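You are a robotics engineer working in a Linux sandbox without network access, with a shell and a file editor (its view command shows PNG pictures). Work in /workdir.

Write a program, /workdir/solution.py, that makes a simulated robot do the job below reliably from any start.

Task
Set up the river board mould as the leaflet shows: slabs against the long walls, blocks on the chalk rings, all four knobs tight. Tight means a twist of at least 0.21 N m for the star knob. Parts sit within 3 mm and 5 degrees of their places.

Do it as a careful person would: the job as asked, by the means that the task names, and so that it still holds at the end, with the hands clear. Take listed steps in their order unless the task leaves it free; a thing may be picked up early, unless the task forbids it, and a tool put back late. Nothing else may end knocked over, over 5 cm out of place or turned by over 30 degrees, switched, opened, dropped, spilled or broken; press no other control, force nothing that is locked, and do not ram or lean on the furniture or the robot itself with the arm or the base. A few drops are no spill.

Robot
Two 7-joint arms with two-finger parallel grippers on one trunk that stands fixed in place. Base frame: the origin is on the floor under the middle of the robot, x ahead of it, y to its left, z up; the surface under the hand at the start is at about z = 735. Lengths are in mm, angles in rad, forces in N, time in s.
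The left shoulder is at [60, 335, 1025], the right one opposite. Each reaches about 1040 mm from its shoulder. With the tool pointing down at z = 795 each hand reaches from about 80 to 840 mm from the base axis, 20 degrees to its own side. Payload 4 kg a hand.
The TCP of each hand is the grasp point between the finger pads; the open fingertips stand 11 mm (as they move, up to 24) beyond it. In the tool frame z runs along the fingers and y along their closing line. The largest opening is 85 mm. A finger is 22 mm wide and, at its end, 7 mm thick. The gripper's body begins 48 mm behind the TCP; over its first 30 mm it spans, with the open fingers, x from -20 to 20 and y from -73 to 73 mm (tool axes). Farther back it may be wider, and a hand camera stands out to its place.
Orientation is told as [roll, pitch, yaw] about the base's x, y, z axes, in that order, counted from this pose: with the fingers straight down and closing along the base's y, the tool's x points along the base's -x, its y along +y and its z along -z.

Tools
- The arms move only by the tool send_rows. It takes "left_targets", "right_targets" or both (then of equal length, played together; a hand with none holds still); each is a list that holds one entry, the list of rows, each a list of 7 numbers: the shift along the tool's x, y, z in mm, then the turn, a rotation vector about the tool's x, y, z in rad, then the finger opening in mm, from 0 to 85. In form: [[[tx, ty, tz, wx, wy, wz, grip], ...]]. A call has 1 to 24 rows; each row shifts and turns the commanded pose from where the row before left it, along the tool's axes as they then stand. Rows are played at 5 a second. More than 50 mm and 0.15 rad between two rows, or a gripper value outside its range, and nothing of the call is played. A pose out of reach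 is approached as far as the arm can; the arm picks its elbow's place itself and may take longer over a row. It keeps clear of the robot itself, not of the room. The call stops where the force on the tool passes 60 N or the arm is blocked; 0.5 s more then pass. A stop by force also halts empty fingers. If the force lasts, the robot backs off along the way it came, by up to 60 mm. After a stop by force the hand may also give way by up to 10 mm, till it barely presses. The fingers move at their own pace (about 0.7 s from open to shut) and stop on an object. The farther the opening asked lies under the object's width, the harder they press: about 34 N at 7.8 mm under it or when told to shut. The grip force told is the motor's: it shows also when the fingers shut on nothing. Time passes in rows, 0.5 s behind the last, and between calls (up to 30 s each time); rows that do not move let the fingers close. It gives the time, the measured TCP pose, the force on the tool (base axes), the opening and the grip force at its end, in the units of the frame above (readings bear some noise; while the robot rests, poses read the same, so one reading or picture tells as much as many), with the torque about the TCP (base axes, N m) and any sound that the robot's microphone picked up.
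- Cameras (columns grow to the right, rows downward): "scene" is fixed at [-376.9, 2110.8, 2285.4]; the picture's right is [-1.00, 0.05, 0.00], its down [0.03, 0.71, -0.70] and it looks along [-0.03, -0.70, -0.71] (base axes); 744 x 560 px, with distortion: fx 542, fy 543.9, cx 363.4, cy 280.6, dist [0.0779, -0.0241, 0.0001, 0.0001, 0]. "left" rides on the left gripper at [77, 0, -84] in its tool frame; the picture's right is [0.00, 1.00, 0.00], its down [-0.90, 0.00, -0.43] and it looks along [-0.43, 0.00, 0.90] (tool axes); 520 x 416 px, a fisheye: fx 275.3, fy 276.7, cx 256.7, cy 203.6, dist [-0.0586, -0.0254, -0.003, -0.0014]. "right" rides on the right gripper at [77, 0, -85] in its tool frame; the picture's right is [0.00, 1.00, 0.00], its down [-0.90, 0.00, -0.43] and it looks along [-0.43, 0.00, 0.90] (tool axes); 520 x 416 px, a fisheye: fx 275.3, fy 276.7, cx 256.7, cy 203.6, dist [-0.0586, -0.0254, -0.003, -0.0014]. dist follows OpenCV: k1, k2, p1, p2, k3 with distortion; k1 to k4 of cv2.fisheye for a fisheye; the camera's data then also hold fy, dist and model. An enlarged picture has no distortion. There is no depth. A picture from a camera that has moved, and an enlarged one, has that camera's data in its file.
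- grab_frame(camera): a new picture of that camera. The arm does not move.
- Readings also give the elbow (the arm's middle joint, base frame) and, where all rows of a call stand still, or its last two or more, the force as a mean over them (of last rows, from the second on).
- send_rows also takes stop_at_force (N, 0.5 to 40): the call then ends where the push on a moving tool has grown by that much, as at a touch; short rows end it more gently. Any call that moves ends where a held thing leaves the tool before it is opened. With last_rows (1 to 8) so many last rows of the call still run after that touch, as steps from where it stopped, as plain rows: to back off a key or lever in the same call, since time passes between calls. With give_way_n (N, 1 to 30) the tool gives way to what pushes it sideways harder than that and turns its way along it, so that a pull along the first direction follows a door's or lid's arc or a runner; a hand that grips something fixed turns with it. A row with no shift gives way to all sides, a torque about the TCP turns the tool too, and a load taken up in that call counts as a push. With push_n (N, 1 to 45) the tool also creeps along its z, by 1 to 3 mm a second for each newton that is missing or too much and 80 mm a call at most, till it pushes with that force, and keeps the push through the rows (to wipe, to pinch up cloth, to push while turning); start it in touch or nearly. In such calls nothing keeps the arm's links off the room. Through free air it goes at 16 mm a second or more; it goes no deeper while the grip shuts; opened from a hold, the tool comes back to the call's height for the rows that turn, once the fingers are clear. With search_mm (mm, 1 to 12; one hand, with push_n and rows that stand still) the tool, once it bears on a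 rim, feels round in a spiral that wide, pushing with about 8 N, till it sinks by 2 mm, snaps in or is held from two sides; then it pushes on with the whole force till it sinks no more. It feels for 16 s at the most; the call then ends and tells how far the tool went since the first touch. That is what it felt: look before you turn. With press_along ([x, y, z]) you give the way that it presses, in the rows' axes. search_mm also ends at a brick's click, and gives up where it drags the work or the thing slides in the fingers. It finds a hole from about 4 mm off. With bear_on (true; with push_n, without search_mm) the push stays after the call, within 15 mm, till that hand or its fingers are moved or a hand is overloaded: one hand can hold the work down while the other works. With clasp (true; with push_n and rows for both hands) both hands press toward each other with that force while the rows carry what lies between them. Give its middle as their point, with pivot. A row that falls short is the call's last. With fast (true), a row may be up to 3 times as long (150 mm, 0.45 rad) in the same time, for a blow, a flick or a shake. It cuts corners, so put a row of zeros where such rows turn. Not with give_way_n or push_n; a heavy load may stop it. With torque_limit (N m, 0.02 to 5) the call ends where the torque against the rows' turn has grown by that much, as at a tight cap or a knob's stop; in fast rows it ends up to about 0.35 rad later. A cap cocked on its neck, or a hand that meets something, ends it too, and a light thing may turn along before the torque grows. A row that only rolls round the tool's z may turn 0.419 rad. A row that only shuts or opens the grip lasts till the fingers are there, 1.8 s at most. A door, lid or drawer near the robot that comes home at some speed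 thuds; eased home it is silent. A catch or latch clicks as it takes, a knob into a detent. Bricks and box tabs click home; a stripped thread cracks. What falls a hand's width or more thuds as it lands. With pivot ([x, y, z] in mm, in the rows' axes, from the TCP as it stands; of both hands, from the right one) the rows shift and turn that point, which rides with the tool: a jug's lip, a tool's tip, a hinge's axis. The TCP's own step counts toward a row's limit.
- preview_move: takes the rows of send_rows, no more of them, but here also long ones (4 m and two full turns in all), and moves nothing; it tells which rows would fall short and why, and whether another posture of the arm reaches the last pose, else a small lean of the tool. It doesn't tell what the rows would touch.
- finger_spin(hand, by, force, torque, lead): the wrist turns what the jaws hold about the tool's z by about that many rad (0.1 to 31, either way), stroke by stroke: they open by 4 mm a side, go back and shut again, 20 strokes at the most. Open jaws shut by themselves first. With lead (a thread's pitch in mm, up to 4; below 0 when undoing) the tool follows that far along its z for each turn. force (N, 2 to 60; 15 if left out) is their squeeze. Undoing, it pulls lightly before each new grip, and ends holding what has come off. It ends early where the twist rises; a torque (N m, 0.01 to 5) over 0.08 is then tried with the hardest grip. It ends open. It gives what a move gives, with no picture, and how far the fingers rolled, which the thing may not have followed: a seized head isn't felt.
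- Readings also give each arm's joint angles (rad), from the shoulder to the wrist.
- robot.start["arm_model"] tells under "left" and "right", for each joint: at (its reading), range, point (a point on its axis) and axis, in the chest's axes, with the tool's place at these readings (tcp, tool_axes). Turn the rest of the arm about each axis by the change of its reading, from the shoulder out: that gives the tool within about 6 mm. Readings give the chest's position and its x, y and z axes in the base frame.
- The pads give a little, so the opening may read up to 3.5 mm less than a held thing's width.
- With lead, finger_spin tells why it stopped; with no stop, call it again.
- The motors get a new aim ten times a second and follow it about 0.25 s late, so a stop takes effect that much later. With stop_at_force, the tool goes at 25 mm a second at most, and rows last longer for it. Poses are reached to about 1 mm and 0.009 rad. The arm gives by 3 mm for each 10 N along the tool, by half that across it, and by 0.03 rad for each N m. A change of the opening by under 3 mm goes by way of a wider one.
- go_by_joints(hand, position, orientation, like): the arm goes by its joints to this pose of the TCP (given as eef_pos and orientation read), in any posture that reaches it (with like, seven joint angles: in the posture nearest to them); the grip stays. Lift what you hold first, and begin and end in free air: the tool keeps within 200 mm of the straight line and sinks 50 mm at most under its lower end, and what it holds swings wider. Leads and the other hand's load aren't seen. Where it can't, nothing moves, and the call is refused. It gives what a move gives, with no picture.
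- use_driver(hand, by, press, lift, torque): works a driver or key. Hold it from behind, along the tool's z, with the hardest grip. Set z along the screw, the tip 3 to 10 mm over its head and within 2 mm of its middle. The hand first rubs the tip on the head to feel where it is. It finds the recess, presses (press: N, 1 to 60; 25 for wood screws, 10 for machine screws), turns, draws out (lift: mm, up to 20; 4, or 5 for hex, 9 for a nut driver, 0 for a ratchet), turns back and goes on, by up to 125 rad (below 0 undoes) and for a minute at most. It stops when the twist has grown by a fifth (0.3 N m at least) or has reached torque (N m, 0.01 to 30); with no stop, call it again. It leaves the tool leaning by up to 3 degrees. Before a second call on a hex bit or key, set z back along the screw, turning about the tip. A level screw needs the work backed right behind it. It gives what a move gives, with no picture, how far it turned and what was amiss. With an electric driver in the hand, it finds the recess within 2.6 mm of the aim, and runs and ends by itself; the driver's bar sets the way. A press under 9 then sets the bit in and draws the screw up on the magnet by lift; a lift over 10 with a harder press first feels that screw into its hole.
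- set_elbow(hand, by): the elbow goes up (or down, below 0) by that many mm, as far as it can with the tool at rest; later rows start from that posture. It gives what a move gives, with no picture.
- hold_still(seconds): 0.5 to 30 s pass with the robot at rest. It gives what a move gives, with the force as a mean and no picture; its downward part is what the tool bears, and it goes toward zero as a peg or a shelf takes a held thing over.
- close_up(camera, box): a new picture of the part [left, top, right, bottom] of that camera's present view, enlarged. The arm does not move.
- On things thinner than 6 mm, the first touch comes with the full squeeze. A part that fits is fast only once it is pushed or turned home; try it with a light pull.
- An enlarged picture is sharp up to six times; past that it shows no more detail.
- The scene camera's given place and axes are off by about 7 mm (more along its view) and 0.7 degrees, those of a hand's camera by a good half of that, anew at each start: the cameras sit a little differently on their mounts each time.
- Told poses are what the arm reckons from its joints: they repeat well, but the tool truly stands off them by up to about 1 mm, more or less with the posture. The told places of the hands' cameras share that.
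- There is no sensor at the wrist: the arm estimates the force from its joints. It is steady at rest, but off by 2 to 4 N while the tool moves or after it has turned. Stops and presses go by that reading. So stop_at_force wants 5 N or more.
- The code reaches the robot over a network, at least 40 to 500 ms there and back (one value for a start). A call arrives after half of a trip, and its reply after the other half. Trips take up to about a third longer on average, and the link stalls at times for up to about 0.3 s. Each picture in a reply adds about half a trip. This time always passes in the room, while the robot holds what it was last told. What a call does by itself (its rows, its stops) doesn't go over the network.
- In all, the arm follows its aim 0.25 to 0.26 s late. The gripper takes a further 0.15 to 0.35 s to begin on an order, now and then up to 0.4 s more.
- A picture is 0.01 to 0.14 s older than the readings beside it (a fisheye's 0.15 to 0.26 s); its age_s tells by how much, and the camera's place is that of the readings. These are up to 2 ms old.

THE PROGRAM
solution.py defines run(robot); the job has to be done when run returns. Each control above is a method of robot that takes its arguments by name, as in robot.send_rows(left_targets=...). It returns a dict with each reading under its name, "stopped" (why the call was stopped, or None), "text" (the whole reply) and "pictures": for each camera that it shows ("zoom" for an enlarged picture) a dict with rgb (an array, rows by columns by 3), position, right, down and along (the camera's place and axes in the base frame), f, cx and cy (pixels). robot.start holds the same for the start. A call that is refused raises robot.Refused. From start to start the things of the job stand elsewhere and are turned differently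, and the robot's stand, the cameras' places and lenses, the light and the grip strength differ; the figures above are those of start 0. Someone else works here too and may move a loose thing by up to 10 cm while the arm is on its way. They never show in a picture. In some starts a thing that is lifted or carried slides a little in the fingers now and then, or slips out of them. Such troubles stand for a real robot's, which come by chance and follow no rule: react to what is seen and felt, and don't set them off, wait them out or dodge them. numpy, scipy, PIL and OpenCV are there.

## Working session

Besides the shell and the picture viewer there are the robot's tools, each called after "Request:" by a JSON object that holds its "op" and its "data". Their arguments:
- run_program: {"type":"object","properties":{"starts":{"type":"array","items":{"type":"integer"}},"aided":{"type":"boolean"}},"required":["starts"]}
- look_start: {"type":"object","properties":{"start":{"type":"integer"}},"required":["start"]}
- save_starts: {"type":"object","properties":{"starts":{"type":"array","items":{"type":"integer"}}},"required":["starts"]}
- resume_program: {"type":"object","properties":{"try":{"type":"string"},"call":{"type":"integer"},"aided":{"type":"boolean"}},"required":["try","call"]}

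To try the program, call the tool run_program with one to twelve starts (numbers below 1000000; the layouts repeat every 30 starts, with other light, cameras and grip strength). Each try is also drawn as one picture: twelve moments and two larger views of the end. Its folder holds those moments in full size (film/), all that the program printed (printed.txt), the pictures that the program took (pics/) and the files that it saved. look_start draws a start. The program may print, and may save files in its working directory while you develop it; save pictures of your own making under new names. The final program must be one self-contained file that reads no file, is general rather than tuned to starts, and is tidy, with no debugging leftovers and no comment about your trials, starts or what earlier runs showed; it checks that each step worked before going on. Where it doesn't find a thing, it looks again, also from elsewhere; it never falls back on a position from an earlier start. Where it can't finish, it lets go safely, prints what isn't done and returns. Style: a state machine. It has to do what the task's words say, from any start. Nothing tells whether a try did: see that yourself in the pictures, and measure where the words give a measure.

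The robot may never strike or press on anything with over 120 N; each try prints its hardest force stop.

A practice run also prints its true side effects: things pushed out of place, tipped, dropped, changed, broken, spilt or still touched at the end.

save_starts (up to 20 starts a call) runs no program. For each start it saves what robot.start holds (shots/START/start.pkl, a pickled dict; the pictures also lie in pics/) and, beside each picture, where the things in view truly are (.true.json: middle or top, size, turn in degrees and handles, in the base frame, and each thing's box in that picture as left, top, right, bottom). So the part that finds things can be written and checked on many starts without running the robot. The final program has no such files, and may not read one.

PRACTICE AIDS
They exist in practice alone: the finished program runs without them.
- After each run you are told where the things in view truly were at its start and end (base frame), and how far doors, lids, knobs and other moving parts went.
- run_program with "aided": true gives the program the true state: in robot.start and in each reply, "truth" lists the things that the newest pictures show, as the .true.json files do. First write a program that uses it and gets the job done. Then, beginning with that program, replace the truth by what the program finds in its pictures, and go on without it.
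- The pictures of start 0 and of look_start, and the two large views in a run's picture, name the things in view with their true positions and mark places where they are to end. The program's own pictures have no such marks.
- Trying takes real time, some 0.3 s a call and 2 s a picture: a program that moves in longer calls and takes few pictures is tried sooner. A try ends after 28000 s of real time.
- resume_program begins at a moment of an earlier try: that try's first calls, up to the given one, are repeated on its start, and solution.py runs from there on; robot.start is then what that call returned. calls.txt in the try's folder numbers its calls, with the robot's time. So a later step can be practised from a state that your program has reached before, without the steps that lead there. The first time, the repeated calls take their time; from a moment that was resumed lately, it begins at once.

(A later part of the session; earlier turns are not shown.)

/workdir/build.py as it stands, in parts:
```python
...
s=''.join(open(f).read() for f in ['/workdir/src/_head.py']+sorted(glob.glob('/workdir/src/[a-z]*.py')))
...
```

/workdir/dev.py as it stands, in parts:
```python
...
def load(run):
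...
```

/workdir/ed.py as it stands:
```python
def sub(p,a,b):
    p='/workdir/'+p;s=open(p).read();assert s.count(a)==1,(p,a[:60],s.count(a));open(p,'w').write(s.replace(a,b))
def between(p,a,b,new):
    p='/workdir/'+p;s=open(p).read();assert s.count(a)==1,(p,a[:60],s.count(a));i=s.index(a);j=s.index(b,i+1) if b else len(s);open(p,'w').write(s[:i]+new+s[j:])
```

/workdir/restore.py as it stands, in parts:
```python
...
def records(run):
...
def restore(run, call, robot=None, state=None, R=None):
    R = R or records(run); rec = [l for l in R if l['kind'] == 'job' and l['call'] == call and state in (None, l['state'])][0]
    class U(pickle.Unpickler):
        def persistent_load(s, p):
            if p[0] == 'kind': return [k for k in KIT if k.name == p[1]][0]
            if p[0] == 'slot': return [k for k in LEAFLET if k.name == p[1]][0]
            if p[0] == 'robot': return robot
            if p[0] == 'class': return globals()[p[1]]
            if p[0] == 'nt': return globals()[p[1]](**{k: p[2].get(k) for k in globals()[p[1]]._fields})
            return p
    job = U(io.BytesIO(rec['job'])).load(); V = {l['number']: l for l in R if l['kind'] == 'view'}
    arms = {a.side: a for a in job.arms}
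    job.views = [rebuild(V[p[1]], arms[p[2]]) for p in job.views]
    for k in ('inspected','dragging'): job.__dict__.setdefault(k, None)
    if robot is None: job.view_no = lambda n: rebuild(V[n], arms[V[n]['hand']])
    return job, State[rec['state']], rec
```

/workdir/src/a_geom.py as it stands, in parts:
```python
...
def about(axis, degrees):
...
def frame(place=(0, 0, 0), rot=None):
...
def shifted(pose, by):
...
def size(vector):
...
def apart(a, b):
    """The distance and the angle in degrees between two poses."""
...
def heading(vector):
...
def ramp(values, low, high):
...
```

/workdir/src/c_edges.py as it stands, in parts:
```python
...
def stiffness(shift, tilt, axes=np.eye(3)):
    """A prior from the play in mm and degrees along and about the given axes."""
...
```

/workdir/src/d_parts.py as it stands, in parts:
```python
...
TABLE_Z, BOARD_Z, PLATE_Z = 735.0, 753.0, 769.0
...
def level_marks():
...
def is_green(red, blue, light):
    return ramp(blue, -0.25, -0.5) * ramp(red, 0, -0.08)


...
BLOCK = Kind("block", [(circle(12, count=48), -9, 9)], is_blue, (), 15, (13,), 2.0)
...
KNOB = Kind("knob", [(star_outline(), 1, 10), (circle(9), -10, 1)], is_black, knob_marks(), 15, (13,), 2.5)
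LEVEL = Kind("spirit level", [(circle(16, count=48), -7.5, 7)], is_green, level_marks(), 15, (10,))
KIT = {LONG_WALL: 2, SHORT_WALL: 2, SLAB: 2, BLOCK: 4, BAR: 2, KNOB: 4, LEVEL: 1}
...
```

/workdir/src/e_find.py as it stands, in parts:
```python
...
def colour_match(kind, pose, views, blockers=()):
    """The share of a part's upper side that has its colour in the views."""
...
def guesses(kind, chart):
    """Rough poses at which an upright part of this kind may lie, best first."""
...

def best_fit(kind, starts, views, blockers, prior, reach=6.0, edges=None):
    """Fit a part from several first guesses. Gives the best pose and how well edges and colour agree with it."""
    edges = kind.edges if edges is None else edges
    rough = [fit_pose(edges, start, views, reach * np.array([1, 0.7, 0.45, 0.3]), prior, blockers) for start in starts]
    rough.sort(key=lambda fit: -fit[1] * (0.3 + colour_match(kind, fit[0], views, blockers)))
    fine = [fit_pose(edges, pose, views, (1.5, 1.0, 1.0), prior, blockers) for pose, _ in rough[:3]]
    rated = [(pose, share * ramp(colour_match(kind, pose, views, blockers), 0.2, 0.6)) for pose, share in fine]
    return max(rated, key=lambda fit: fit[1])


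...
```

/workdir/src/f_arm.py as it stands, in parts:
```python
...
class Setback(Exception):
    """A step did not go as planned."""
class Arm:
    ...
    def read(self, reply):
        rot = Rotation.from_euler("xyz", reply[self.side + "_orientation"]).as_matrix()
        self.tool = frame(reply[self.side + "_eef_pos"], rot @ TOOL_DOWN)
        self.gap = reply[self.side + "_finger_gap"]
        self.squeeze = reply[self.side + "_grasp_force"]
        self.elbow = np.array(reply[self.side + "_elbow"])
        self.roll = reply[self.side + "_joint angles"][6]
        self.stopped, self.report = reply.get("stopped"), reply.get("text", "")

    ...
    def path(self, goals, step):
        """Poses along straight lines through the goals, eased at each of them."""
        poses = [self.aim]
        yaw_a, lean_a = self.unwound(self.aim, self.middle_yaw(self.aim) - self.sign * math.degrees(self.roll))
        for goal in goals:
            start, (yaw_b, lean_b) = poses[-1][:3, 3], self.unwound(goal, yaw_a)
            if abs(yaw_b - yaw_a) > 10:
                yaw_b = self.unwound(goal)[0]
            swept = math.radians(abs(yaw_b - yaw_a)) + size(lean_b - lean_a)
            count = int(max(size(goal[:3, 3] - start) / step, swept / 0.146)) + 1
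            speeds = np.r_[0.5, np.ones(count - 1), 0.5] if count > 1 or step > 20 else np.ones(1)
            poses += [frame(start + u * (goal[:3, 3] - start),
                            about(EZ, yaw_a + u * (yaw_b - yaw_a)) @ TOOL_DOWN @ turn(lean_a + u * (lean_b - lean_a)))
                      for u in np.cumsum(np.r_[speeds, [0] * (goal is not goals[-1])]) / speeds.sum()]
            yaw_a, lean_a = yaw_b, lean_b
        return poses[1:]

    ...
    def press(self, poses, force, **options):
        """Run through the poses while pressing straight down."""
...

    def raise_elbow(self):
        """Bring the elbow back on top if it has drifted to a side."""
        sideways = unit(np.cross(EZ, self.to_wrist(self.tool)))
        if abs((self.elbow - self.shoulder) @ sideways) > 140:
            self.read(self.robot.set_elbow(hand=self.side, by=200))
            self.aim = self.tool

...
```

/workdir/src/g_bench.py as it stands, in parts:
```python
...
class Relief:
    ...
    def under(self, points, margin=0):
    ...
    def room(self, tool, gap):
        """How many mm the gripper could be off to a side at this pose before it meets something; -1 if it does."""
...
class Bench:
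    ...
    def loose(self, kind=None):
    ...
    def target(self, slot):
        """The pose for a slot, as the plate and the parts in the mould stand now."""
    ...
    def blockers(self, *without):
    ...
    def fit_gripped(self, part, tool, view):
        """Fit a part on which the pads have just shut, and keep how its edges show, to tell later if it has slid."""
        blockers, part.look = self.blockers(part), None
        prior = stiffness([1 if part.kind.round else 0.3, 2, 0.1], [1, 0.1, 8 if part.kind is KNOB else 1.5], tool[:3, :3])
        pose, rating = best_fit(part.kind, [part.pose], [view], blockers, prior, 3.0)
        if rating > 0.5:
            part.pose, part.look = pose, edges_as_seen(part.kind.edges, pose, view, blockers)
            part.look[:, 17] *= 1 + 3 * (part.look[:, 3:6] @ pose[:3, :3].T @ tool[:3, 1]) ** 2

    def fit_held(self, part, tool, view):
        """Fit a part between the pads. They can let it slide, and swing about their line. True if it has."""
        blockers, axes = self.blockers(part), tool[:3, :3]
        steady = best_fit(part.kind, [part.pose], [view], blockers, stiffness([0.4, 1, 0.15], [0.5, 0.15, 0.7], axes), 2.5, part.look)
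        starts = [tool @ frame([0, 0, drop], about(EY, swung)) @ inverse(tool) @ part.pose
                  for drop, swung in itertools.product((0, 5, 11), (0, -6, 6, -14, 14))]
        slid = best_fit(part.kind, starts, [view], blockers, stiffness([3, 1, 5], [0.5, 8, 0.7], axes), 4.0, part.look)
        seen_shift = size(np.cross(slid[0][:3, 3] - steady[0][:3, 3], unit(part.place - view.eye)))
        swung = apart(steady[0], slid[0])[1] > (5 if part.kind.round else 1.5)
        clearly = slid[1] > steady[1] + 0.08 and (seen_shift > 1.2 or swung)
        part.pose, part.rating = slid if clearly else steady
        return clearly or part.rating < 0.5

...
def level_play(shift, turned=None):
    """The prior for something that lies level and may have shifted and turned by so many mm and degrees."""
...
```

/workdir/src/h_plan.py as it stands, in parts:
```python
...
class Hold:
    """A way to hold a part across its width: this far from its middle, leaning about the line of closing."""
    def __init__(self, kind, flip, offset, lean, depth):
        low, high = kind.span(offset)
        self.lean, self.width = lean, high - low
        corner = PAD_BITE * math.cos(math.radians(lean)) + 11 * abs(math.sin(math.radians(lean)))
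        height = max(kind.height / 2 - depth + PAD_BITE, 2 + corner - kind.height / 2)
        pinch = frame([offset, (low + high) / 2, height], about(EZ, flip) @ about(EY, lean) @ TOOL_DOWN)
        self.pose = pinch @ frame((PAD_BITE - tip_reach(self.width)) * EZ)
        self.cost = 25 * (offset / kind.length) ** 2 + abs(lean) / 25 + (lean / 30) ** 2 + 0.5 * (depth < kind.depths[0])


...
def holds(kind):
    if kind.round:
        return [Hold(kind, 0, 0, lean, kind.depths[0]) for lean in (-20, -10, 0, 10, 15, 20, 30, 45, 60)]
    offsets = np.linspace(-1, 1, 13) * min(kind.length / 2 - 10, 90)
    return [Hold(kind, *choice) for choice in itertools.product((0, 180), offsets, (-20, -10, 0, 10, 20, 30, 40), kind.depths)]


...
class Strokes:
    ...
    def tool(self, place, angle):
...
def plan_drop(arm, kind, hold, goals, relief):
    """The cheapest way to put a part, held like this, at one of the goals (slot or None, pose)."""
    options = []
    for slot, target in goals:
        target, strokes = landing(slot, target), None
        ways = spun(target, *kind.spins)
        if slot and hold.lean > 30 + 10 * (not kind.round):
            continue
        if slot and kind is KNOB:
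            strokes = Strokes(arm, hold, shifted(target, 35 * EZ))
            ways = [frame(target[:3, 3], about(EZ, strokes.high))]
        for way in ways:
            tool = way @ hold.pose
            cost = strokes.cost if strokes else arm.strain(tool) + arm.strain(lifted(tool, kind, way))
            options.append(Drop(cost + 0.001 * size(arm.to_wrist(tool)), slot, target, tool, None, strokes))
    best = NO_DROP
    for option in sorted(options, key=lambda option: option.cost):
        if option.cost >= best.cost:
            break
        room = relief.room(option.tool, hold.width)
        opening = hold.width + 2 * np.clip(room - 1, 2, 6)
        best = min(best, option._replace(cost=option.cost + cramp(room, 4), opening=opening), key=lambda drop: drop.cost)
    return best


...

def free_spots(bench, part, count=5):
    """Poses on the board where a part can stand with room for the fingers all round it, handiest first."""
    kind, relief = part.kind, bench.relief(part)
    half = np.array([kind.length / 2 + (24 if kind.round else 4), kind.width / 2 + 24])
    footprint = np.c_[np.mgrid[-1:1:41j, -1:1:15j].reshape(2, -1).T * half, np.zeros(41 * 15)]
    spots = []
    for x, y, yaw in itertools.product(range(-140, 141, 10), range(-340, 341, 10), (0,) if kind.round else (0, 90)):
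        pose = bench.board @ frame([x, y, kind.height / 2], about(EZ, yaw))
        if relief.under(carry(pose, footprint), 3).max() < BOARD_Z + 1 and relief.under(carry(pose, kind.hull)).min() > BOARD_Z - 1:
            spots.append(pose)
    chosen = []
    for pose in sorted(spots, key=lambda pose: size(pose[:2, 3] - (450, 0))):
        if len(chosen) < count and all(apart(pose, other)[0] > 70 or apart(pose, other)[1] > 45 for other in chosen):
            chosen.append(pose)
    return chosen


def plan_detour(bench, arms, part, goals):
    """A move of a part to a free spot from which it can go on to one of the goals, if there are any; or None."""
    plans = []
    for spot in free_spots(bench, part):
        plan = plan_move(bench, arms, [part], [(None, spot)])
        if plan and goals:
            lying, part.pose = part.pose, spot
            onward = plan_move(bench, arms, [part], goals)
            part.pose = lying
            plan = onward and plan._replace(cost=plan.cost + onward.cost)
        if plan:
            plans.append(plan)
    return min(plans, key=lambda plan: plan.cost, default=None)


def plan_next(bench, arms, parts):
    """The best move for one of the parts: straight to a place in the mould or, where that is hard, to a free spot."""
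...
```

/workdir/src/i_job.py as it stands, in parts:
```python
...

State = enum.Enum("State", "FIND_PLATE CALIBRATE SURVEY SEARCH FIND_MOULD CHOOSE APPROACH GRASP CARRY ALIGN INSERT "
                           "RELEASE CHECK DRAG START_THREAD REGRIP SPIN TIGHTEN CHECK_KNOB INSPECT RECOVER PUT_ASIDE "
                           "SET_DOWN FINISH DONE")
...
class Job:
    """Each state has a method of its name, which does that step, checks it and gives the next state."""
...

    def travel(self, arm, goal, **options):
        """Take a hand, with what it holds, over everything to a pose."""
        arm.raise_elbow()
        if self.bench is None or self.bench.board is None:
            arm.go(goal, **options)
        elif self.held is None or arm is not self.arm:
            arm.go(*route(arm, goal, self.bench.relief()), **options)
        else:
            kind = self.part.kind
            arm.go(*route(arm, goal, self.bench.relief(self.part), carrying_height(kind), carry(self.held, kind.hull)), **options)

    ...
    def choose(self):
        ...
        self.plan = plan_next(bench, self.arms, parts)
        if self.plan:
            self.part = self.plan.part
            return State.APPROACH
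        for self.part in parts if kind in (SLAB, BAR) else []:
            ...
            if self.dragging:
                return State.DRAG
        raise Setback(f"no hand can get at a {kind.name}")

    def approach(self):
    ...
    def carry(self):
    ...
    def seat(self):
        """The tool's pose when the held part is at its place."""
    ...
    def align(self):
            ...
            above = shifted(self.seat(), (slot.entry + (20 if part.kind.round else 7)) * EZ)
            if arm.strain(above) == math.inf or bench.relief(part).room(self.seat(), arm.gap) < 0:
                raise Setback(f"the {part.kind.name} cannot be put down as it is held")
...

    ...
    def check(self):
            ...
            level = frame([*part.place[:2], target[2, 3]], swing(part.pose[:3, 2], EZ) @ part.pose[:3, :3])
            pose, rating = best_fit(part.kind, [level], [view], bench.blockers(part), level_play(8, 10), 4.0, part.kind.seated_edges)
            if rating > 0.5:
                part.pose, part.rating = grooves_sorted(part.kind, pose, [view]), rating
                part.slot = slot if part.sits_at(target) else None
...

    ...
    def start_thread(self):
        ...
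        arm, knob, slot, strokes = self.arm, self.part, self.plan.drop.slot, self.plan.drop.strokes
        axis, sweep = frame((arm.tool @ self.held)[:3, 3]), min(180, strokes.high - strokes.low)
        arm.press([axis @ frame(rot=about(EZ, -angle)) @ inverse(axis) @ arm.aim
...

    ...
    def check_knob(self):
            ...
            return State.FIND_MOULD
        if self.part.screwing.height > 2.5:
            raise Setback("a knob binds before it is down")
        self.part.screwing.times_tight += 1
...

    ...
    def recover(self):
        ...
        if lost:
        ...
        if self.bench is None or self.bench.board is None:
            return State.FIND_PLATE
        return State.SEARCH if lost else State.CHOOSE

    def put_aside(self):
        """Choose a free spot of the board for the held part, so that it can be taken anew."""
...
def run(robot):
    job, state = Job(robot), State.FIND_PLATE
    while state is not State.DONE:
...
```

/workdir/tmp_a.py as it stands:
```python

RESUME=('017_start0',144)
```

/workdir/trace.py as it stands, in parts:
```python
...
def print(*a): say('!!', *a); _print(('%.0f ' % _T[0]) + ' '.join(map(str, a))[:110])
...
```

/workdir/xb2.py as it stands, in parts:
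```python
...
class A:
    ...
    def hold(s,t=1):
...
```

```bash
cd /workdir && ls runs/021_start123 runs/021_start123/film | head -50; python - <<'E'
import json
d=json.load(open('/workdir/shots/0/pics/000_scene.true.json'))
print(d.keys())
for t in d['things'][:40]: print({k:v for k,v in t.items() if k!='box'})
E
```

```text
runs/021_start123:
calls.txt
film
film.png
log.pks
out.txt
pics
printed.txt
solution.py

runs/021_start123/film:
00_0s.png
01_44s.png
02_137s.png
03_203s.png
04_289s.png
05_446s.png
06_614s.png
07_933s.png
08_1094s.png
09_1283s.png
10_1583s.png
11_1793s.png
dict_keys(['time_s', 'things'])
{'name': 'long mould wall', 'centre': [540.0, 125.0, 773.0], 'size': [250.0, 16.0, 40.0], 'yaw': -180.0, 'tilt': 0, 'foot_top_z': [753.0, 793.0]}
{'name': 'short mould wall', 'centre': [439.0, 223.0, 773.0], 'size': [128.0, 12.0, 40.0], 'yaw': 0.0, 'tilt': 0, 'foot_top_z': [753.0, 793.0]}
{'name': 'live-edge walnut slab', 'centre': [560.0, -282.0, 764.0], 'size': [200.0, 48.0, 22.0], 'yaw': 0.0, 'tilt': 0, 'foot_top_z': [753.0, 775.0]}
{'name': 'clamp bar', 'centre': [560.0, 275.0, 758.0], 'size': [172.0, 24.0, 10.0], 'yaw': 0.0, 'tilt': 0, 'foot_top_z': [753.0, 763.0]}
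{'name': 'long mould wall', 'centre': [540.0, 175.0, 773.0], 'size': [250.0, 16.0, 40.0], 'yaw': -180.0, 'tilt': 0, 'foot_top_z': [753.0, 793.0]}
{'name': 'short mould wall', 'centre': [589.0, 218.0, 773.0], 'size': [128.0, 12.0, 40.0], 'yaw': 12.0, 'tilt': 0, 'foot_top_z': [753.0, 793.0]}
{'name': 'live-edge walnut slab', 'centre': [560.0, -362.0, 764.0], 'size': [200.0, 48.0, 22.0], 'yaw': 0.0, 'tilt': 0, 'foot_top_z': [753.0, 775.0]}
{'name': 'clamp bar', 'centre': [560.0, -431.0, 758.0], 'size': [172.0, 24.0, 10.0], 'yaw': 0.0, 'tilt': 0, 'foot_top_z': [753.0, 763.0]}
{'name': 'hold-down block', 'centre': [450.0, 50.0, 762.0], 'size': [24.0, 24.0, 18.0], 'yaw': -90.0, 'tilt': 0, 'foot_top_z': [753.0, 770.0]}
{'name': 'hold-down block', 'centre': [446.0, 6.0, 762.0], 'size': [24.0, 24.0, 18.0], 'yaw': 48.0, 'tilt': 0, 'foot_top_z': [753.0, 770.0]}
{'name': 'hold-down block', 'centre': [450.0, -66.0, 762.0], 'size': [24.0, 24.0, 18.0], 'yaw': -90.0, 'tilt': 0, 'foot_top_z': [753.0, 770.0]}
{'name': 'hold-down block', 'centre': [450.0, -124.0, 762.0], 'size': [24.0, 24.0, 18.0], 'yaw': -90.0, 'tilt': 0, 'foot_top_z': [753.0, 770.0]}
{'name': 'round spirit level', 'centre': [341.0, 135.0, 751.0], 'size': [32.0, 32.0, 15.0], 'yaw': -90.0, 'tilt': 90, 'foot_top_z': [732.0, 770.0]}
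{'name': 'star knob', 'centre': [371.0, 50.0, 763.0], 'size': [32.0, 28.0, 20.0], 'yaw': 37.0, 'tilt': 0, 'foot_top_z': [753.0, 773.0]}
{'name': 'star knob', 'centre': [388.0, -21.0, 763.0], 'size': [32.0, 28.0, 20.0], 'yaw': -90.0, 'tilt': 0, 'foot_top_z': [753.0, 773.0]}
{'name': 'star knob', 'centre': [408.0, -139.0, 763.0], 'size': [32.0, 28.0, 20.0], 'yaw': 176.0, 'tilt': 0, 'foot_top_z': [753.0, 773.0]}
```

View /workdir/runs/021_start123/film.png

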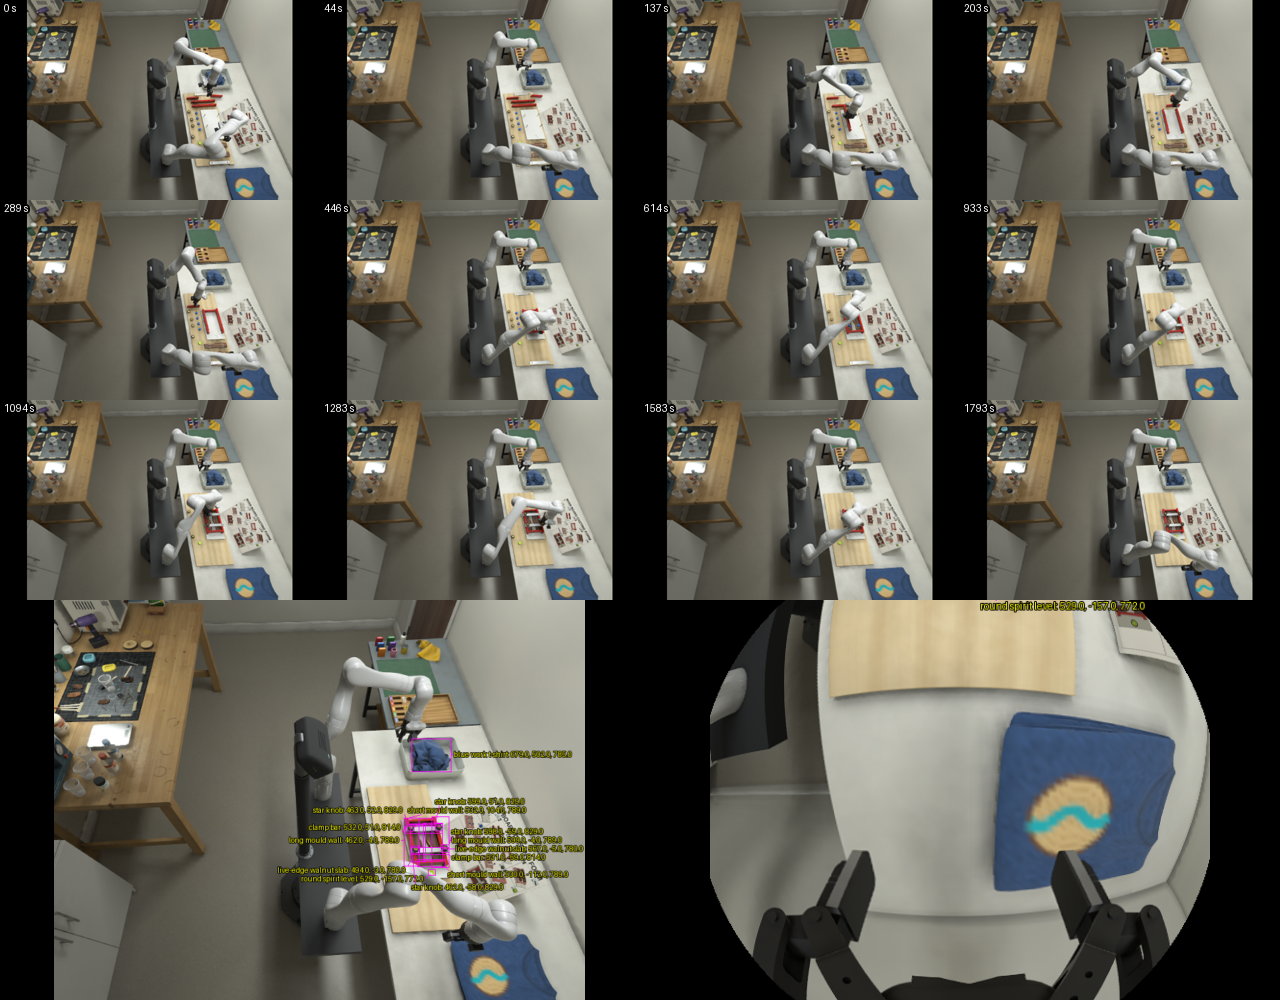

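```bash
cd /workdir && python pl.py 021_start12{0,2,3,4,5,6,7,8} 021_start131 2>&1 | cut -c1-200 | head -50; cat pl.py
```

```text
021_start120 CALIBRA:plate:r 580.9,-54.1,0.2 | ALIGN:long:l 581.1,-55.4,-0.3 | ALIGN:long:r 581.4,-54.4,0.1 | ALIGN:short:r 580.0,-54.2,0.3 | CHECK:slab:r 581.1,-54.5,0.3 | ALIGN:clamp:l 580.9,-55.6,-
021_start122 CALIBRA:plate:r 629.8,-4.6,0.1 | CHECK_K:knob:l 628.2,-5.9,0.0 | CHECK_K:knob:r 627.1,-5.8,0.3 | CHECK_K:knob:l 625.9,-5.9,-0.4 | REGRIP:knob:l 626.8,-6.0,0.4
021_start123 CALIBRA:plate:r 530.7,-6.0,-0.8 | ALIGN:long:l 531.0,-6.3,-0.2 | CHECK:short:l 530.1,-6.0,0.0 | ALIGN:slab:r 529.9,-5.0,-0.5 | ALIGN:slab:r 530.9,-5.3,-0.8 | ALIGN:block:r 529.7,-5.5,-1.0
021_start124 CALIBRA:plate:r 579.9,95.4,-0.1 | ALIGN:long:l 580.9,95.1,-0.2 | CHECK:short:l 579.9,95.6,-0.3 | ALIGN:short:l 580.8,95.8,-0.2 | CHECK:clamp:r 579.9,95.4,-0.0 | CHECK:clamp:l 581.3,95.5,-
021_start125 CALIBRA:plate:r 529.8,-4.2,0.1 | ALIGN:long:l 529.8,-5.3,-0.3 | CHECK:long:l 529.5,-4.3,-0.1 | CHECK:slab:r 530.5,-5.0,-0.1 | ALIGN:slab:r 529.6,-4.2,0.2 | ALIGN:clamp:l 529.7,-5.0,-0.3 |
021_start126 CALIBRA:plate:r 579.6,-104.0,0.1 | ALIGN:short:l 581.5,-105.1,0.5 | ALIGN:short:l 579.0,-104.5,0.5 | CHECK:slab:r 580.1,-104.5,-0.2 | ALIGN:clamp:l 581.0,-104.1,0.3 | ALIGN:knob:r 579.6,-
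021_start127 CALIBRA:plate:r 579.0,-54.9,-0.0 | ALIGN:long:l 578.0,-53.1,0.4 | ALIGN:long:r 578.6,-54.6,-0.0 | ALIGN:short:l 579.5,-53.9,0.6 | ALIGN:short:l 577.1,-54.4,0.7 | ALIGN:slab:r 579.1,-55.1,
021_start128 CALIBRA:plate:r 680.2,-54.9,-0.4 | ALIGN:long:l 681.2,-53.1,0.6 | ALIGN:long:r 679.1,-53.6,-0.6 | ALIGN:short:l 681.9,-53.8,0.7 | ALIGN:short:r 680.9,-54.8,-0.3 | CHECK:slab:r 679.9,-55.2
021_start131 CALIBRA:plate:r 580.2,-53.9,0.3 | CHECK:clamp:l 580.0,-54.8,0.3 | CHECK_K:knob:l 580.1,-54.9,-0.2 | ALIGN:knob:r 579.7,-54.8,-0.7 | CHECK_K:knob:r 578.6,-54.4,-0.7 | ALIGN:knob:r 579.5,-5
import re,sys
for run in sys.argv[1:]:
    last=None;o=[];arm=''
    for l in open(f'runs/{run}/out.txt'):
        m=re.match(r'== (\w+) #(\d+)',l)
        if m: st=m.group(1)
        m=re.match(r' #\d+ \S+ \S+ ([lr]) ',l)
        if m: arm=m.group(1)
        m=re.search(r'plate \[\s*(\S+)\s+(\S+)\s+\S+\s*\] yaw (\S+)',l)
        if m:
            p=[float(x) for x in m.groups()]
            if last is None or max(abs(p[0]-last[0]),abs(p[1]-last[1]),2*abs(p[2]-last[2]))>0.9:
                o.append(f"{st[:7]}:{l.split()[0][:5]}:{arm} {p[0]:.1f},{p[1]:.1f},{p[2]}");last=p
    print(run,' | '.join(o))
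```

```bash
cd /workdir && python - <<'E'
import pickle,glob,numpy as np,re
np.set_printoptions(precision=2,suppress=True,linewidth=200)
Q={'left':[],'right':[]}
for f in sorted(glob.glob('shots/*/start.pkl'),key=lambda s:int(s.split('/')[1])):
    d=pickle.load(open(f,'rb'))
    for h in Q:
        q=np.array(d[h+'_joint angles']);Q[h].append(q)
        if q[1]<0.1 or abs(q[0])>1.2 or q[5]<0.5 or abs(q[4])>1: print(f,h,q,d[h+'_eef_pos'],d[h+'_elbow'])
for h in Q: print(h,np.min(Q[h],0),np.max(Q[h],0))
print([j['range'] for j in d['arm_model']['left']['joints']] if 'joints' in d['arm_model']['left'] else d['arm_model']['left'])
E
for r in runs/021_*; do grep -m2 '^ #0' $r/out.txt | sed -E 's/.* ([lr]) (\[[^]]*\]).* q (\[[^]]*\]).*/\1 \2 \3/' | tr '\n' ' '; echo; done; cat runs/022_start121/solution.py | tail -20; cat runs/022_start121/printed.txt
```

```text
left [-0.77  0.24 -1.28  0.88 -0.47  1.25 -2.78] [0.66 0.63 1.12 1.57 0.57 1.67 2.86]
right [-0.83  0.25 -1.48  1.19 -0.46  1.27 -2.66] [0.71 0.62 1.18 1.58 0.59 1.61 2.7 ]
{'at': [-0.09756, 0.47613, -0.66253, 1.32785, 0.28868, 1.43309, 2.59234], 'range': [[-3.05433, 3.05433], [-2.19911, 2.19911], [-3.05433, 3.05433], [0.03491, 2.53073], [-3.05433, 3.05433], [-2.04204, 2.04204], [-3.05433, 3.05433]], 'point': [[60.0, 330.0, -128.4], [59.5, 335.3, 0.0], [154.8, 351.1, 187.0], [247.8, 355.1, 375.8], [420.9, 242.0, 349.0], [510.3, 187.1, 334.5], [510.3, 186.9, 167.1]], 'axis': [[0.0, 0.0, -1.0], [-0.0974, 0.9952, 0.0], [0.4561, 0.0447, 0.8888], [0.4672, 0.838, -0.2819], [0.8449, -0.5171, -0.137], [0.5221, 0.8529, 0.0001], [0.0003, -0.0001, -1.0]], 'slides': [False, False, False, False, False, False, False], 'tcp': [510.3, 186.9, 25.0], 'tool_axes': [[-1.0, 0.0, -0.0003], [0.0, 1.0, -0.0001], [0.0003, -0.0001, -1.0]]}
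l [441.1, 132.1, 1086.2] [ 0.16  0.31 -0.45  1.38  0.14  1.47  2.54] r [502.1, -209.1, 1022.6] [-0.34  0.56 -1.02  1.44  0.48  1.4   2.45] 
l [477.9, 259.6, 1066.4] [ 2.45 -0.78  1.45  1.5   0.78  1.71  2.24] r [485.1, -245.6, 1074.0] [-0.51  0.53 -1.19  1.4   0.49  1.54  2.5 ] 
l [503.8, 203.7, 1032.6] [-0.15  0.46 -0.67  1.41  0.29  1.37  2.62] r [513.3, -179.3, 1045.1] [-0.15  0.53 -0.81  1.32  0.38  1.45  2.51] 
l [433.8, 152.6, 1076.6] [-0.06  0.32 -0.7   1.46  0.21  1.44  2.5 ] r [500.3, -213.1, 1003.1] [-0.35  0.58 -1.01  1.49  0.5   1.34  2.44] 
l [517.0, 354.9, 1007.4] [ 0.56  0.5   0.97  1.52 -0.42  1.34 -2.69] r [372.7, -51.0, 1032.5] [ 0.61  0.29 -0.15  1.57  0.04  1.29  2.37] 
l [500.0, 211.7, 1031.7] [-0.18  0.45 -0.68  1.43  0.29  1.36  2.62] r [469.7, -273.5, 1045.3] [-0.68  0.63 -1.41  1.53  0.62  1.51  2.4 ] 
l [442.5, 124.1, 1083.9] [ 0.13  0.34 -0.53  1.37  0.17  1.48  2.49] r [489.4, -392.7, 1018.0] [ 0.69  0.62  1.42  1.59 -0.62  1.47 -2.37] 
l [517.2, 165.9, 1031.9] [-0.06  0.53 -0.69  1.32  0.33  1.41  2.53] r [487.0, -240.4, 1065.3] [-0.49  0.55 -1.18  1.4   0.5   1.52  2.48] 
l [439.9, 133.7, 1058.5] [ 0.1   0.34 -0.53  1.46  0.17  1.39  2.5 ] r [498.3, -217.9, 1021.8] [-0.39  0.58 -1.08  1.46  0.51  1.4   2.44] 
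l [478.3, 258.4, 1034.9] [ 2.45 -0.83  1.45  1.57  0.83  1.65  2.18] r [486.5, -242.3, 1059.7] [-0.49  0.53 -1.16  1.42  0.49  1.49  2.49] 
l [459.0, 290.5, 1081.1] [-0.47  0.3  -0.77  1.48  0.21  1.45  2.83] r [374.2, -38.1, 1065.0] [ 0.65  0.29 -0.13  1.45  0.04  1.4   2.36] 
l [433.1, 155.2, 1060.4] [ 0.03  0.3  -0.55  1.51  0.16  1.38  2.55] r [476.5, -260.6, 1043.4] [-0.6   0.57 -1.28  1.51  0.55  1.47  2.45] 
import numpy as np
def run(robot):
    for pos,ori in (([400,400,1060],[0,0,0]),([300,330,1060],[0,0,0]),([480,260,1066],[0,0,0])):
        try:
            r=robot.go_by_joints(hand='left',position=pos,orientation=ori,like=[0,0.3,0,1.6,0,1.2,2.6])
            print(r['time'],r['left_eef_pos'],r['left_joint angles'],r['stopped'],r['text'][-150:] if r['stopped'] else '');break
        except robot.Refused as e: print('refused',e)
9.9 [400.0, 399.8, 1060.0] [-1.15, 0.267, -1.19, 1.682, 0.257, 1.368, 3.058] None 
```

```bash
cd /workdir && for r in 124 130; do grep -n -B7 -A14 'the arm was stopped on its way' runs/021_start$r/out.txt | grep -v 'cpu\|view\|  err' | sed -E 's/ q \[[^]]*\]//; s/ M \[[^]]*\]//; s/  */ /g' | cut -c1-260; grep -A25 '^== SEARCH' runs/021_start$r/out.txt | grep -A0 '   part' | head -0; done
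```

```text
302- #103 223.0 go<grasp l [583.4, 382.4, 820.1] [-0.002, 0.0, 3.033] F [1.1, 0.0, -1.2] gap 0.0 26.6 
304- short wall [ 1.33 286.81 3.97] yaw 173.7 up [ 0.1 0.7 100. ] r0.93 None | plate [580.57 95.95 769. ] yaw -0.3 up [ - 
306-== CARRY #103 t 223
307- #104 223.8 go<travel l [583.4, 382.6, 820.6] [-0.004, 0.0, 3.033] F [0.2, -0.1, -0.6] gap 0.0 26.9 stopped in row 1 (left hand): the held thing left the tool; the commanded pose is now the measured one
309:!! CARRY: the arm was stopped on its way
310- short wall [ 1.33 286.81 3.97] yaw 173.7 up [ 0.1 0.7 100. ] r0.93 None | plate [580.57 95.95 769. ] yaw -0.3 up [ - 
312-== RECOVER #104 t 224
313- #105 225.2 grip<recover l [583.4, 382.5, 820.4] [-0.002, 0.0, 3.033] F [0.6, 0.0, -1.7] gap 3.9 0.1 
315- #106 227.4 go<rise l [583.3, 382.7, 893.3] [-0.002, 0.0, 3.033] F [0.4, -0.2, -1.4] gap 3.9 0.1 
317- short wall [ 1.24 287.34 34.47] yaw 173.7 up [ 0.08 0.51 100. ] r0.93 None | plate [580.57 95.95 769. ] yaw -0.3 up [ - 
319-== SEARCH #106 t 227
320- #107 233.8 go<travel l [603.7, 417.3, 959.6] [-0.002, 0.0, 1.046] F [-0.2, -0.5, -1.5] gap 85.1 0.0 
323- #109 239.2 go<travel l [543.9, 390.1, 959.2] [0.004, 0.0, 2.965] F [1.3, 0.2, -0.9] gap 85.1 0.0 
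--
1164- #391 766.0 grasp<<module> l [378.5, 81.0, 783.5] [-0.004, 0.0, -2.342] F [1.1, 1.1, 0.2] gap 48.3 0.0 
1166- #392 768.0 grip<grasp l [378.4, 80.9, 783.3] [0.0, -0.003, -2.349] F [1.1, 1.2, -0.6] gap 28.1 35.5 
1169- #394 770.6 go<grasp l [378.3, 80.9, 813.9] [0.002, -0.003, -2.349] F [1.2, 0.2, 0.4] gap 20.5 0.1 stopped in row 5 (left hand): the held thing left the tool; the commanded pose is now the measured one
1171:!! GRASP: the arm was stopped on its way
1172- knob [-202.03 -15.59 -6. ] yaw 43.8 up [ 0.76 -0.74 99.99] r0.64 None | plate [581.12 95.26 769.01] yaw -0.5 up [ - 
1174-== RECOVER #394 t 771
1175- #395 771.4 grip<recover l [378.3, 81.0, 813.9] [0.002, -0.003, -2.349] F [1.2, 0.4, 0.3] gap 20.5 0.0 
1177- #396 773.8 go<rise l [378.5, 81.4, 894.6] [0.002, -0.003, -2.349] F [1.5, 0.2, -0.6] gap 20.5 0.0 
1179- knob [-202.1 -15.63 24.6 ] yaw 43.8 up [ 0.62 -0.6 100. ] r0.64 None | plate [581.12 95.26 769.01] yaw -0.5 up [ - 
1181-== SEARCH #396 t 774
1182- #397 780.3 go<travel l [399.8, 116.2, 961.0] [-0.001, 0.0, 1.046] F [0.1, 0.4, -0.7] gap 84.9 0.0 
1183- #398 781.9 go<travel l [399.6, 116.2, 960.5] [0.0, 0.0, 1.047] F [-0.2, 0.2, -0.3] gap 84.9 0.1 
558- #189 395.7 go<grasp l [392.8, 236.9, 820.7] [0.002, 0.172, -1.58] F [-0.2, -1.3, -1.0] gap 38.6 35.9 
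560- slab [-141.16 219.42 -4.99] yaw 89.5 up [ -0.35 0.01 100. ] r0.90 None | plate [528.9 95.5 769. ] yaw -0.3 up [ 0. 
562-== CARRY #189 t 396
563- #190 398.0 go<travel l [421.3, 198.0, 928.9] [0.003, 0.174, -1.58] F [0.3, -0.3, -0.8] gap 26.9 0.0 stopped in row 8 (left hand): the held thing left the tool; the commanded pose is now the measured one
565:!! CARRY: the arm was stopped on its way
566- slab [-141.16 219.42 -4.99] yaw 89.5 up [ -0.35 0.01 100. ] r0.90 None | plate [528.9 95.5 769. ] yaw -0.3 up [ 0. 
568-== RECOVER #190 t 398
569- #191 398.8 grip<recover l [421.5, 198.5, 929.2] [0.003, 0.174, -1.58] F [0.9, 0.5, -0.3] gap 26.9 0.1 
571- #192 400.0 go<rise l [421.5, 198.5, 929.1] [0.003, 0.174, -1.58] F [0.7, 0.6, -0.3] gap 26.9 0.2 
573- slab [-112.05 180.7 132.95] yaw 89.5 up [ -0.44 0.21 100. ] r0.90 None | plate [528.9 95.5 769. ] yaw -0.3 up [ 0. 
575-== SEARCH #192 t 400
576- #193 406.5 go<travel l [433.2, 284.9, 953.1] [-0.002, 0.042, 1.925] F [-0.9, -1.0, -0.3] gap 85.0 0.1 
577- #194 409.5 go<travel l [437.3, 312.2, 960.3] [-0.002, -0.002, 1.047] F [-1.4, -1.6, -0.9] gap 85.0 0.0 
```

```bash
cd /workdir && cat > e1.py <<'E'
from ed import *
# posture
sub('src/f_arm.py','''        self.roll = reply[self.side + "_joint angles"][6]
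''','''        self.joints = reply[self.side + "_joint angles"]
''')
sub('src/f_arm.py','math.degrees(self.roll)','math.degrees(self.joints[6])')
sub('src/f_arm.py','''    def raise_elbow(self):
''','''    def unfold(self, place):
        """Swing the arm to a place by its joints if it stands with its shoulder turned backward."""
        if abs(self.joints[0]) > 1.7 or self.joints[1] < 0:
            roll = self.sign * math.pi / 2
            self.read(self.robot.go_by_joints(hand=self.side, position=place, orientation=[0, 0, roll],
                                              like=[0, 0.3, 0, 1.6, 0, 1.2, roll]))
            self.aim = self.tool

    def raise_elbow(self):
''')
sub('src/i_job.py','"FIND_PLATE CALIBRATE SURVEY SEARCH FIND_MOULD CHOOSE APPROACH GRASP CARRY ALIGN INSERT "\n                           "RELEASE','"UNFOLD FIND_PLATE CALIBRATE SURVEY SEARCH FIND_MOULD CHOOSE APPROACH GRASP CARRY ALIGN INSERT "\n                           "RELEASE')
sub('src/i_job.py','''    def travel(self, arm, goal, **options):
''','''    def unfold(self):
        for arm in self.arms:
            arm.unfold([420 + 40 * (self.setbacks % 3), (400 - 60 * (self.setbacks % 2)) * arm.sign, 1060])
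        return State.FIND_PLATE

    def travel(self, arm, goal, **options):
''')
sub('src/i_job.py','''            return State.FIND_PLATE
        return State.SEARCH if lost''','''            return State.UNFOLD
        return State.SEARCH if lost''')
sub('src/i_job.py','Job(robot), State.FIND_PLATE','Job(robot), State.UNFOLD')
# room at the seat
sub('src/i_job.py','bench.relief(part).room(self.seat(), arm.gap) < 0','bench.relief(part).room(shifted(self.seat(), 2.5 * EZ), arm.gap) < 0')
sub('src/d_parts.py','level_marks(), 15, (10,))','level_marks(), 15, (8.5,))')
# free spots
between('src/h_plan.py','def free_spots','def plan_detour','''def free_spots(bench, part, count=5):
    """Poses on the board where a part can stand with room for the fingers round it, handiest and roomiest first."""
    kind, relief = part.kind, bench.relief(part)
    grid = np.c_[np.mgrid[-1:1:41j, -1:1:15j].reshape(2, -1).T, np.zeros(41 * 15)]
    spots = []
    for x, y, yaw in itertools.product(range(-140, 141, 10), range(-340, 341, 10), (0,) if kind.round else (0, 90)):
        pose = bench.board @ frame([x, y, kind.height / 2], about(EZ, yaw))
        for margin, cost in ((24, 0), (13, 200)):
            footprint = grid * [kind.length / 2 + (margin if kind.round else 4), kind.width / 2 + margin, 0]
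            if relief.under(carry(pose, footprint), 3).max() < BOARD_Z + 1 < relief.under(carry(pose, 0.9 * kind.hull)).min() + 2:
                spots.append((cost + size(pose[:2, 3] - (450, 0)), pose))
                break
    chosen = []
    for _, pose in sorted(spots, key=lambda spot: spot[0]):
        if len(chosen) < count and all(apart(pose, other)[0] > 70 or apart(pose, other)[1] > 45 for other in chosen):
            chosen.append(pose)
    return chosen


''')
# off-centre holds of round parts
sub('src/h_plan.py','self.lean, self.width = lean, high - low','self.offset, self.lean, self.width = offset, lean, high - low')
sub('src/h_plan.py','''        return [Hold(kind, 0, 0, lean, kind.depths[0]) for lean in (-20, -10, 0, 10, 15, 20, 30, 45, 60)]
''','''        return [Hold(kind, 0, offset, lean, kind.depths[0])
                for offset, lean in itertools.product((0, -5, 5), (-20, -10, 0, 10, 15, 20, 30, 45, 60))]
''')
sub('src/h_plan.py','''        if slot and hold.lean > 30 + 10 * (not kind.round):
''','''        if slot and (hold.lean > 30 + 10 * (not kind.round) or kind is KNOB and hold.offset):
''')
sub('src/i_job.py','''        raise Setback(f"no hand can get at a {kind.name}")
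''','''        self.part = parts[self.tries[kind] % len(parts)]
        bench.parts.remove(self.part)
        return State.SEARCH
''')
# knob on the rim
sub('src/i_job.py','''        axis, sweep = frame((arm.tool''','''        if (arm.tool @ self.held)[2, 3] - self.bench.target(slot)[2, 3] > slot.entry - 1.5:
            arm.press([arm.aim] * 2, 6, search_mm=3)
        axis, sweep = frame((arm.tool''')
sub('src/i_job.py','''        if self.part.screwing.height > 2.5:
''','''        if self.part.screwing.height > (2.5 if self.part.screwing.turned < 5 * 360 else 4.5):
''')
# glare
sub('src/e_find.py','''def best_fit(kind, starts, views, blockers, prior, reach=6.0, edges=None):
    """Fit a part from several first guesses. Gives the best pose and how well edges and colour agree with it."""
''','''def best_fit(kind, starts, views, blockers, prior, reach=6.0, edges=None, known=0.0):
    """Fit a part from several first guesses. Gives the best pose and how well edges and colour agree with it.

    Glare can wash a colour out, so for a part that is known to be there the colour counts as at least that good.
    """
''')
sub('src/e_find.py','share * ramp(colour_match(kind, pose, views, blockers), 0.2, 0.6))','share * max(known, ramp(colour_match(kind, pose, views, blockers), 0.2, 0.6)))')
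sub('src/g_bench.py','blockers, prior, 3.0)','blockers, prior, 3.0, known=0.9)')
sub('src/g_bench.py','''        steady = best_fit(part.kind, [part.pose], [view], blockers, stiffness([0.4, 1, 0.15], [0.5, 0.15, 0.7], axes), 2.5, part.look)
''','''        firm, loose = stiffness([0.4, 1, 0.15], [0.5, 0.15, 0.7], axes), stiffness([3, 1, 5], [0.5, 8, 0.7], axes)
        steady = best_fit(part.kind, [part.pose], [view], blockers, firm, 2.5, part.look, 0.9)
''')
sub('src/g_bench.py','blockers, stiffness([3, 1, 5], [0.5, 8, 0.7], axes), 4.0, part.look)','blockers, loose, 4.0, part.look, 0.9)')
sub('src/d_parts.py','''    return ramp(blue, -0.25, -0.5) * ramp(red, 0, -0.08)
''','''    in_glare = 0.55 * ramp(red, -0.04, -0.08) * ramp(blue, -0.02, -0.06)
    return np.maximum(ramp(blue, -0.25, -0.5) * ramp(red, 0, -0.08), in_glare)
''')
E
python e1.py && cat >> restore.py <<'E'
E
cat > t27.py <<'E'
from dev import *
R=records('021_start123')
job,state,rec=restore('021_start123',869,R=R)
for n in (230,233,235,228):
    v=job.view_no(n); h,w=v.rgb.shape[:2]
    t=np.dstack(v.tint)
    print(n,t[int(h*.45),int(w*.5)],t[int(h*.42),int(w*.4)],t[int(h*.5),int(w*.62)],'plate',t[int(h*.15),int(w*.3)], is_green(*v.tint).mean())
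p=job.part;p.pose=job.arm.tool@job.held
print(job.bench.fit_held(p,job.arm.tool,job.view_no(230)),p.rating,colour_match(LEVEL,p.pose,[job.view_no(230)]))
E
python t27.py; grep -n "roll\b" src/*.py restore.py trace.py | head
```

```text
230 [-0.04 -0.06  1.26] [-0.1  -0.32  0.72] [-0.02 -0.03  1.35] plate [0.01 0.01 0.91] 0.047221474
233 [-0.04 -0.08  1.38] [-0.03 -0.04  1.61] [-0.1  -0.4   0.71] plate [ 0.13 -0.27  0.64] 0.053679436
235 [-0.03 -0.05  1.26] [-0.1  -0.32  0.7 ] [-0.03 -0.03  1.32] plate [ 0.   -0.01  0.92] 0.045394693
228 [-0.17 -1.36  0.59] [-0.17 -1.17  0.54] [-0.14 -0.79  0.31] plate [ 0.11 -0.25  0.74] 0.095554106
False 0.8709318522277961 0.38308405688685643
src/c_edges.py:16:    sides = np.roll(corners, -1, 0) - corners
src/c_edges.py:40:    after = np.cross(unit(np.roll(corners, -1, 0) - corners), EZ)
src/c_edges.py:44:                      for corner, a, b in zip(corners, np.roll(after, 1, 0), after) if np.cross(a, b)[2] > 0])
src/d_parts.py:88:    return arc + np.sign(arc + 1e-3 * np.roll(arc, -1, 0)) * [length / 2 - corner, width / 2 - corner]
src/f_arm.py:49:        roll = abs(math.atan2(along[1], along[0]))
src/f_arm.py:51:                   (1.95 - math.acos(np.clip(along[2], -1, 1))) / 0.25, (2.88 - roll) / 0.7)
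src/f_arm.py:144:            roll = self.sign * math.pi / 2
src/f_arm.py:145:            self.read(self.robot.go_by_joints(hand=self.side, position=place, orientation=[0, 0, roll],
src/f_arm.py:146:                                              like=[0, 0.3, 0, 1.6, 0, 1.2, roll]))
```

```bash
cd /workdir && cat > e1.py <<'E'
from ed import *
sub('src/d_parts.py','''    in_glare = 0.55 * ramp(red, -0.04, -0.08) * ramp(blue, -0.02, -0.06)
    return np.maximum(ramp(blue, -0.25, -0.5) * ramp(red, 0, -0.08), in_glare)
''','''    return ramp(blue, -0.25, -0.5) * ramp(red, 0, -0.08)
''')
sub('src/i_job.py','''            pose, rating = best_fit(part.kind, [level], [view], bench.blockers(part), level_play(8, 10), 4.0, part.kind.seated_edges)
''','''            pose, rating = best_fit(part.kind, [level], [view], bench.blockers(part), level_play(8, 10), 4.0,
                                    part.kind.seated_edges, 0.8)
''')
sub('restore.py',"    for k in ('inspected','dragging')","    for a in job.arms: a.__dict__.setdefault('joints',[0,.3,0,0,0,0,a.__dict__.get('roll')])\n    if job.plan: job.plan.hold.__dict__.setdefault('offset',0)\n    for k in ('inspected','dragging')")
E
python e1.py && cat > t27.py <<'E'
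from dev import *
import time
job,state,rec=restore('021_start130',331,state='RECOVER')
t=time.time();P=plan_next(job.bench,job.arms,job.bench.loose(BLOCK));print(time.time()-t,P and (P.cost,P.arm.side,P.hold.offset,P.hold.lean,P.opening,P.drop.slot))
R=records('021_start124')
for l in R:
    if l['kind']=='job' and l['state']=='PUT_ASIDE':
        job,state,rec=restore('021_start124',l['call'],state='PUT_ASIDE',R=R)
        t=time.time();S=free_spots(job.bench,job.part,8);print(l['call'],len(S),time.time()-t,[ (s[:2,3].round(),round(heading(s[:3,0]))) for s in S]);
        try: print(job.put_aside())
        except Setback as e: print(e)
        break
E
python t27.py; echo "RESUME=('021_start123',515)
STOP_AT=('SPIN','RECOVER')" > tmp_a.py; python build.py tmp_a.py trace.py; grep -n '^ *515\|^ *516' runs/021_start123/calls.txt | cut -c1-100
```

```text
1.9483015537261963 (np.float64(4.495502722919611), 'right', 5, 10, np.float64(39.94866916824286), <dev.Slot object at 0x7fef4fcb2e50>)
57 2 0.6020247936248779 [(array([ 430., -125.]), 90), (array([521., 265.]), 0)]
State.CARRY
2132 lines
515:515 871.3 s send_rows
516:516 876.6 s send_rows
```

Request:
{"op": "resume_program", "data": {"try": "021_start123", "call": 515}}

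```text
start 123: the program ran to its end; ended at 884 s after 2 calls; force stops 0; side effects: rm knob2 is still touched; picture: runs/023_start123/film.png
truly, at the start (base frame, mm): long mould wall middle [490.0, 175.0, 773.0], turned -180.0 degrees; short mould wall middle [389.0, 273.0, 773.0], turned 0.0 degrees; live-edge walnut slab middle [510.0, -232.0, 764.0], turned 0.0 degrees; clamp bar middle [510.0, 325.0, 758.0], turned 0.0 degrees; long mould wall middle [490.0, 225.0, 773.0], turned -180.0 degrees; short mould wall middle [650.0, 285.0, 770.0], turned -179.0 degrees; live-edge walnut slab middle [510.0, -312.0, 764.0], turned 0.0 degrees; clamp bar middle [510.0, -381.0, 758.0], turned 0.0 degrees; hold-down block middle [400.0, 100.0, 762.0], turned -90.0 degrees; hold-down block middle [400.0, 42.0, 762.0], turned -90.0 degrees; hold-down block middle [400.0, -16.0, 762.0], turned -90.0 degrees; hold-down block middle [400.0, -74.0, 762.0], turned -90.0 degrees; round spirit level middle [373.0, -205.0, 760.0], turned 32.0 degrees; star knob middle [325.0, 117.0, 763.0], turned 179.0 degrees; star knob middle [338.0, 29.0, 763.0], turned -90.0 degrees; star knob middle [338.0, -37.0, 763.0], turned -90.0 degrees
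truly, at the end (base frame, mm): long mould wall middle [599.0, -4.0, 789.0], turned 90.0 degrees; short mould wall middle [530.0, 103.0, 789.0], turned 1.0 degrees; live-edge walnut slab middle [494.0, -5.0, 780.0], turned -91.0 degrees; clamp bar middle [531.0, 50.0, 814.0], turned 0.0 degrees; long mould wall middle [462.0, -6.0, 789.0], turned -91.0 degrees; short mould wall middle [531.0, -114.0, 789.0], turned -179.0 degrees; live-edge walnut slab middle [566.0, -5.0, 780.0], turned 90.0 degrees; clamp bar middle [531.0, -60.0, 814.0], turned 0.0 degrees; hold-down block middle [572.0, 50.0, 800.0], turned -103.0 degrees; hold-down block middle [573.0, -59.0, 800.0], turned -80.0 degrees; hold-down block middle [489.0, -59.0, 800.0], turned -91.0 degrees; hold-down block middle [489.0, 51.0, 800.0], turned -88.0 degrees; round spirit level middle [373.0, -205.0, 760.0], turned 32.0 degrees; star knob middle [325.0, 117.0, 763.0], turned 179.0 degrees; star knob middle [338.0, 29.0, 763.0], turned -90.0 degrees; star knob middle [462.0, -60.0, 834.0], turned -116.0 degrees
real 29 cpu 2 calls 517 pics 174
```

```bash
cd /workdir && grep -v 'view\|cpu' runs/023_start123/out.txt | sed -E 's/ q \[[^]]*\]//; s/  */ /g' | cut -c1-420
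```

```text
== START_THREAD #515 t 0
 #516 878.9 press<start_thread r [461.8, -60.4, 855.3] [0.006, -0.002, 0.072] F [0.2, 0.2, 1.6] M [-0.18, 0.04, 0.13] gap 27.6 31.6 the right tool went since the first touch: [1.6, -0.6, -5.0] | stopped in row 2 (right hand): it sank and bears again, or is held from two sides; the commanded pose is now the measured one
 err [ 1.59 -0.19 -2.16] [-0.06 -0.13 0.19] 2
 #517 884.1 press<start_thread r [462.0, -60.8, 854.5] [0.005, -0.011, -3.07] F [-6.4, 1.5, 5.4] M [-0.88, 0.33, -0.14] gap 27.6 30.9 
 err [-3.19 -1.5 -0.8 ] [ 0.02 0.52 -0.02] 22
 knob [-69.7 -56.74 65.06] yaw 61.9 up [ 1.16 -0.15 99.99] r0.88 near right knob | plate [531.04 -6.13 769.01] yaw -1.2 up [ - turned 0 h 5.1
```

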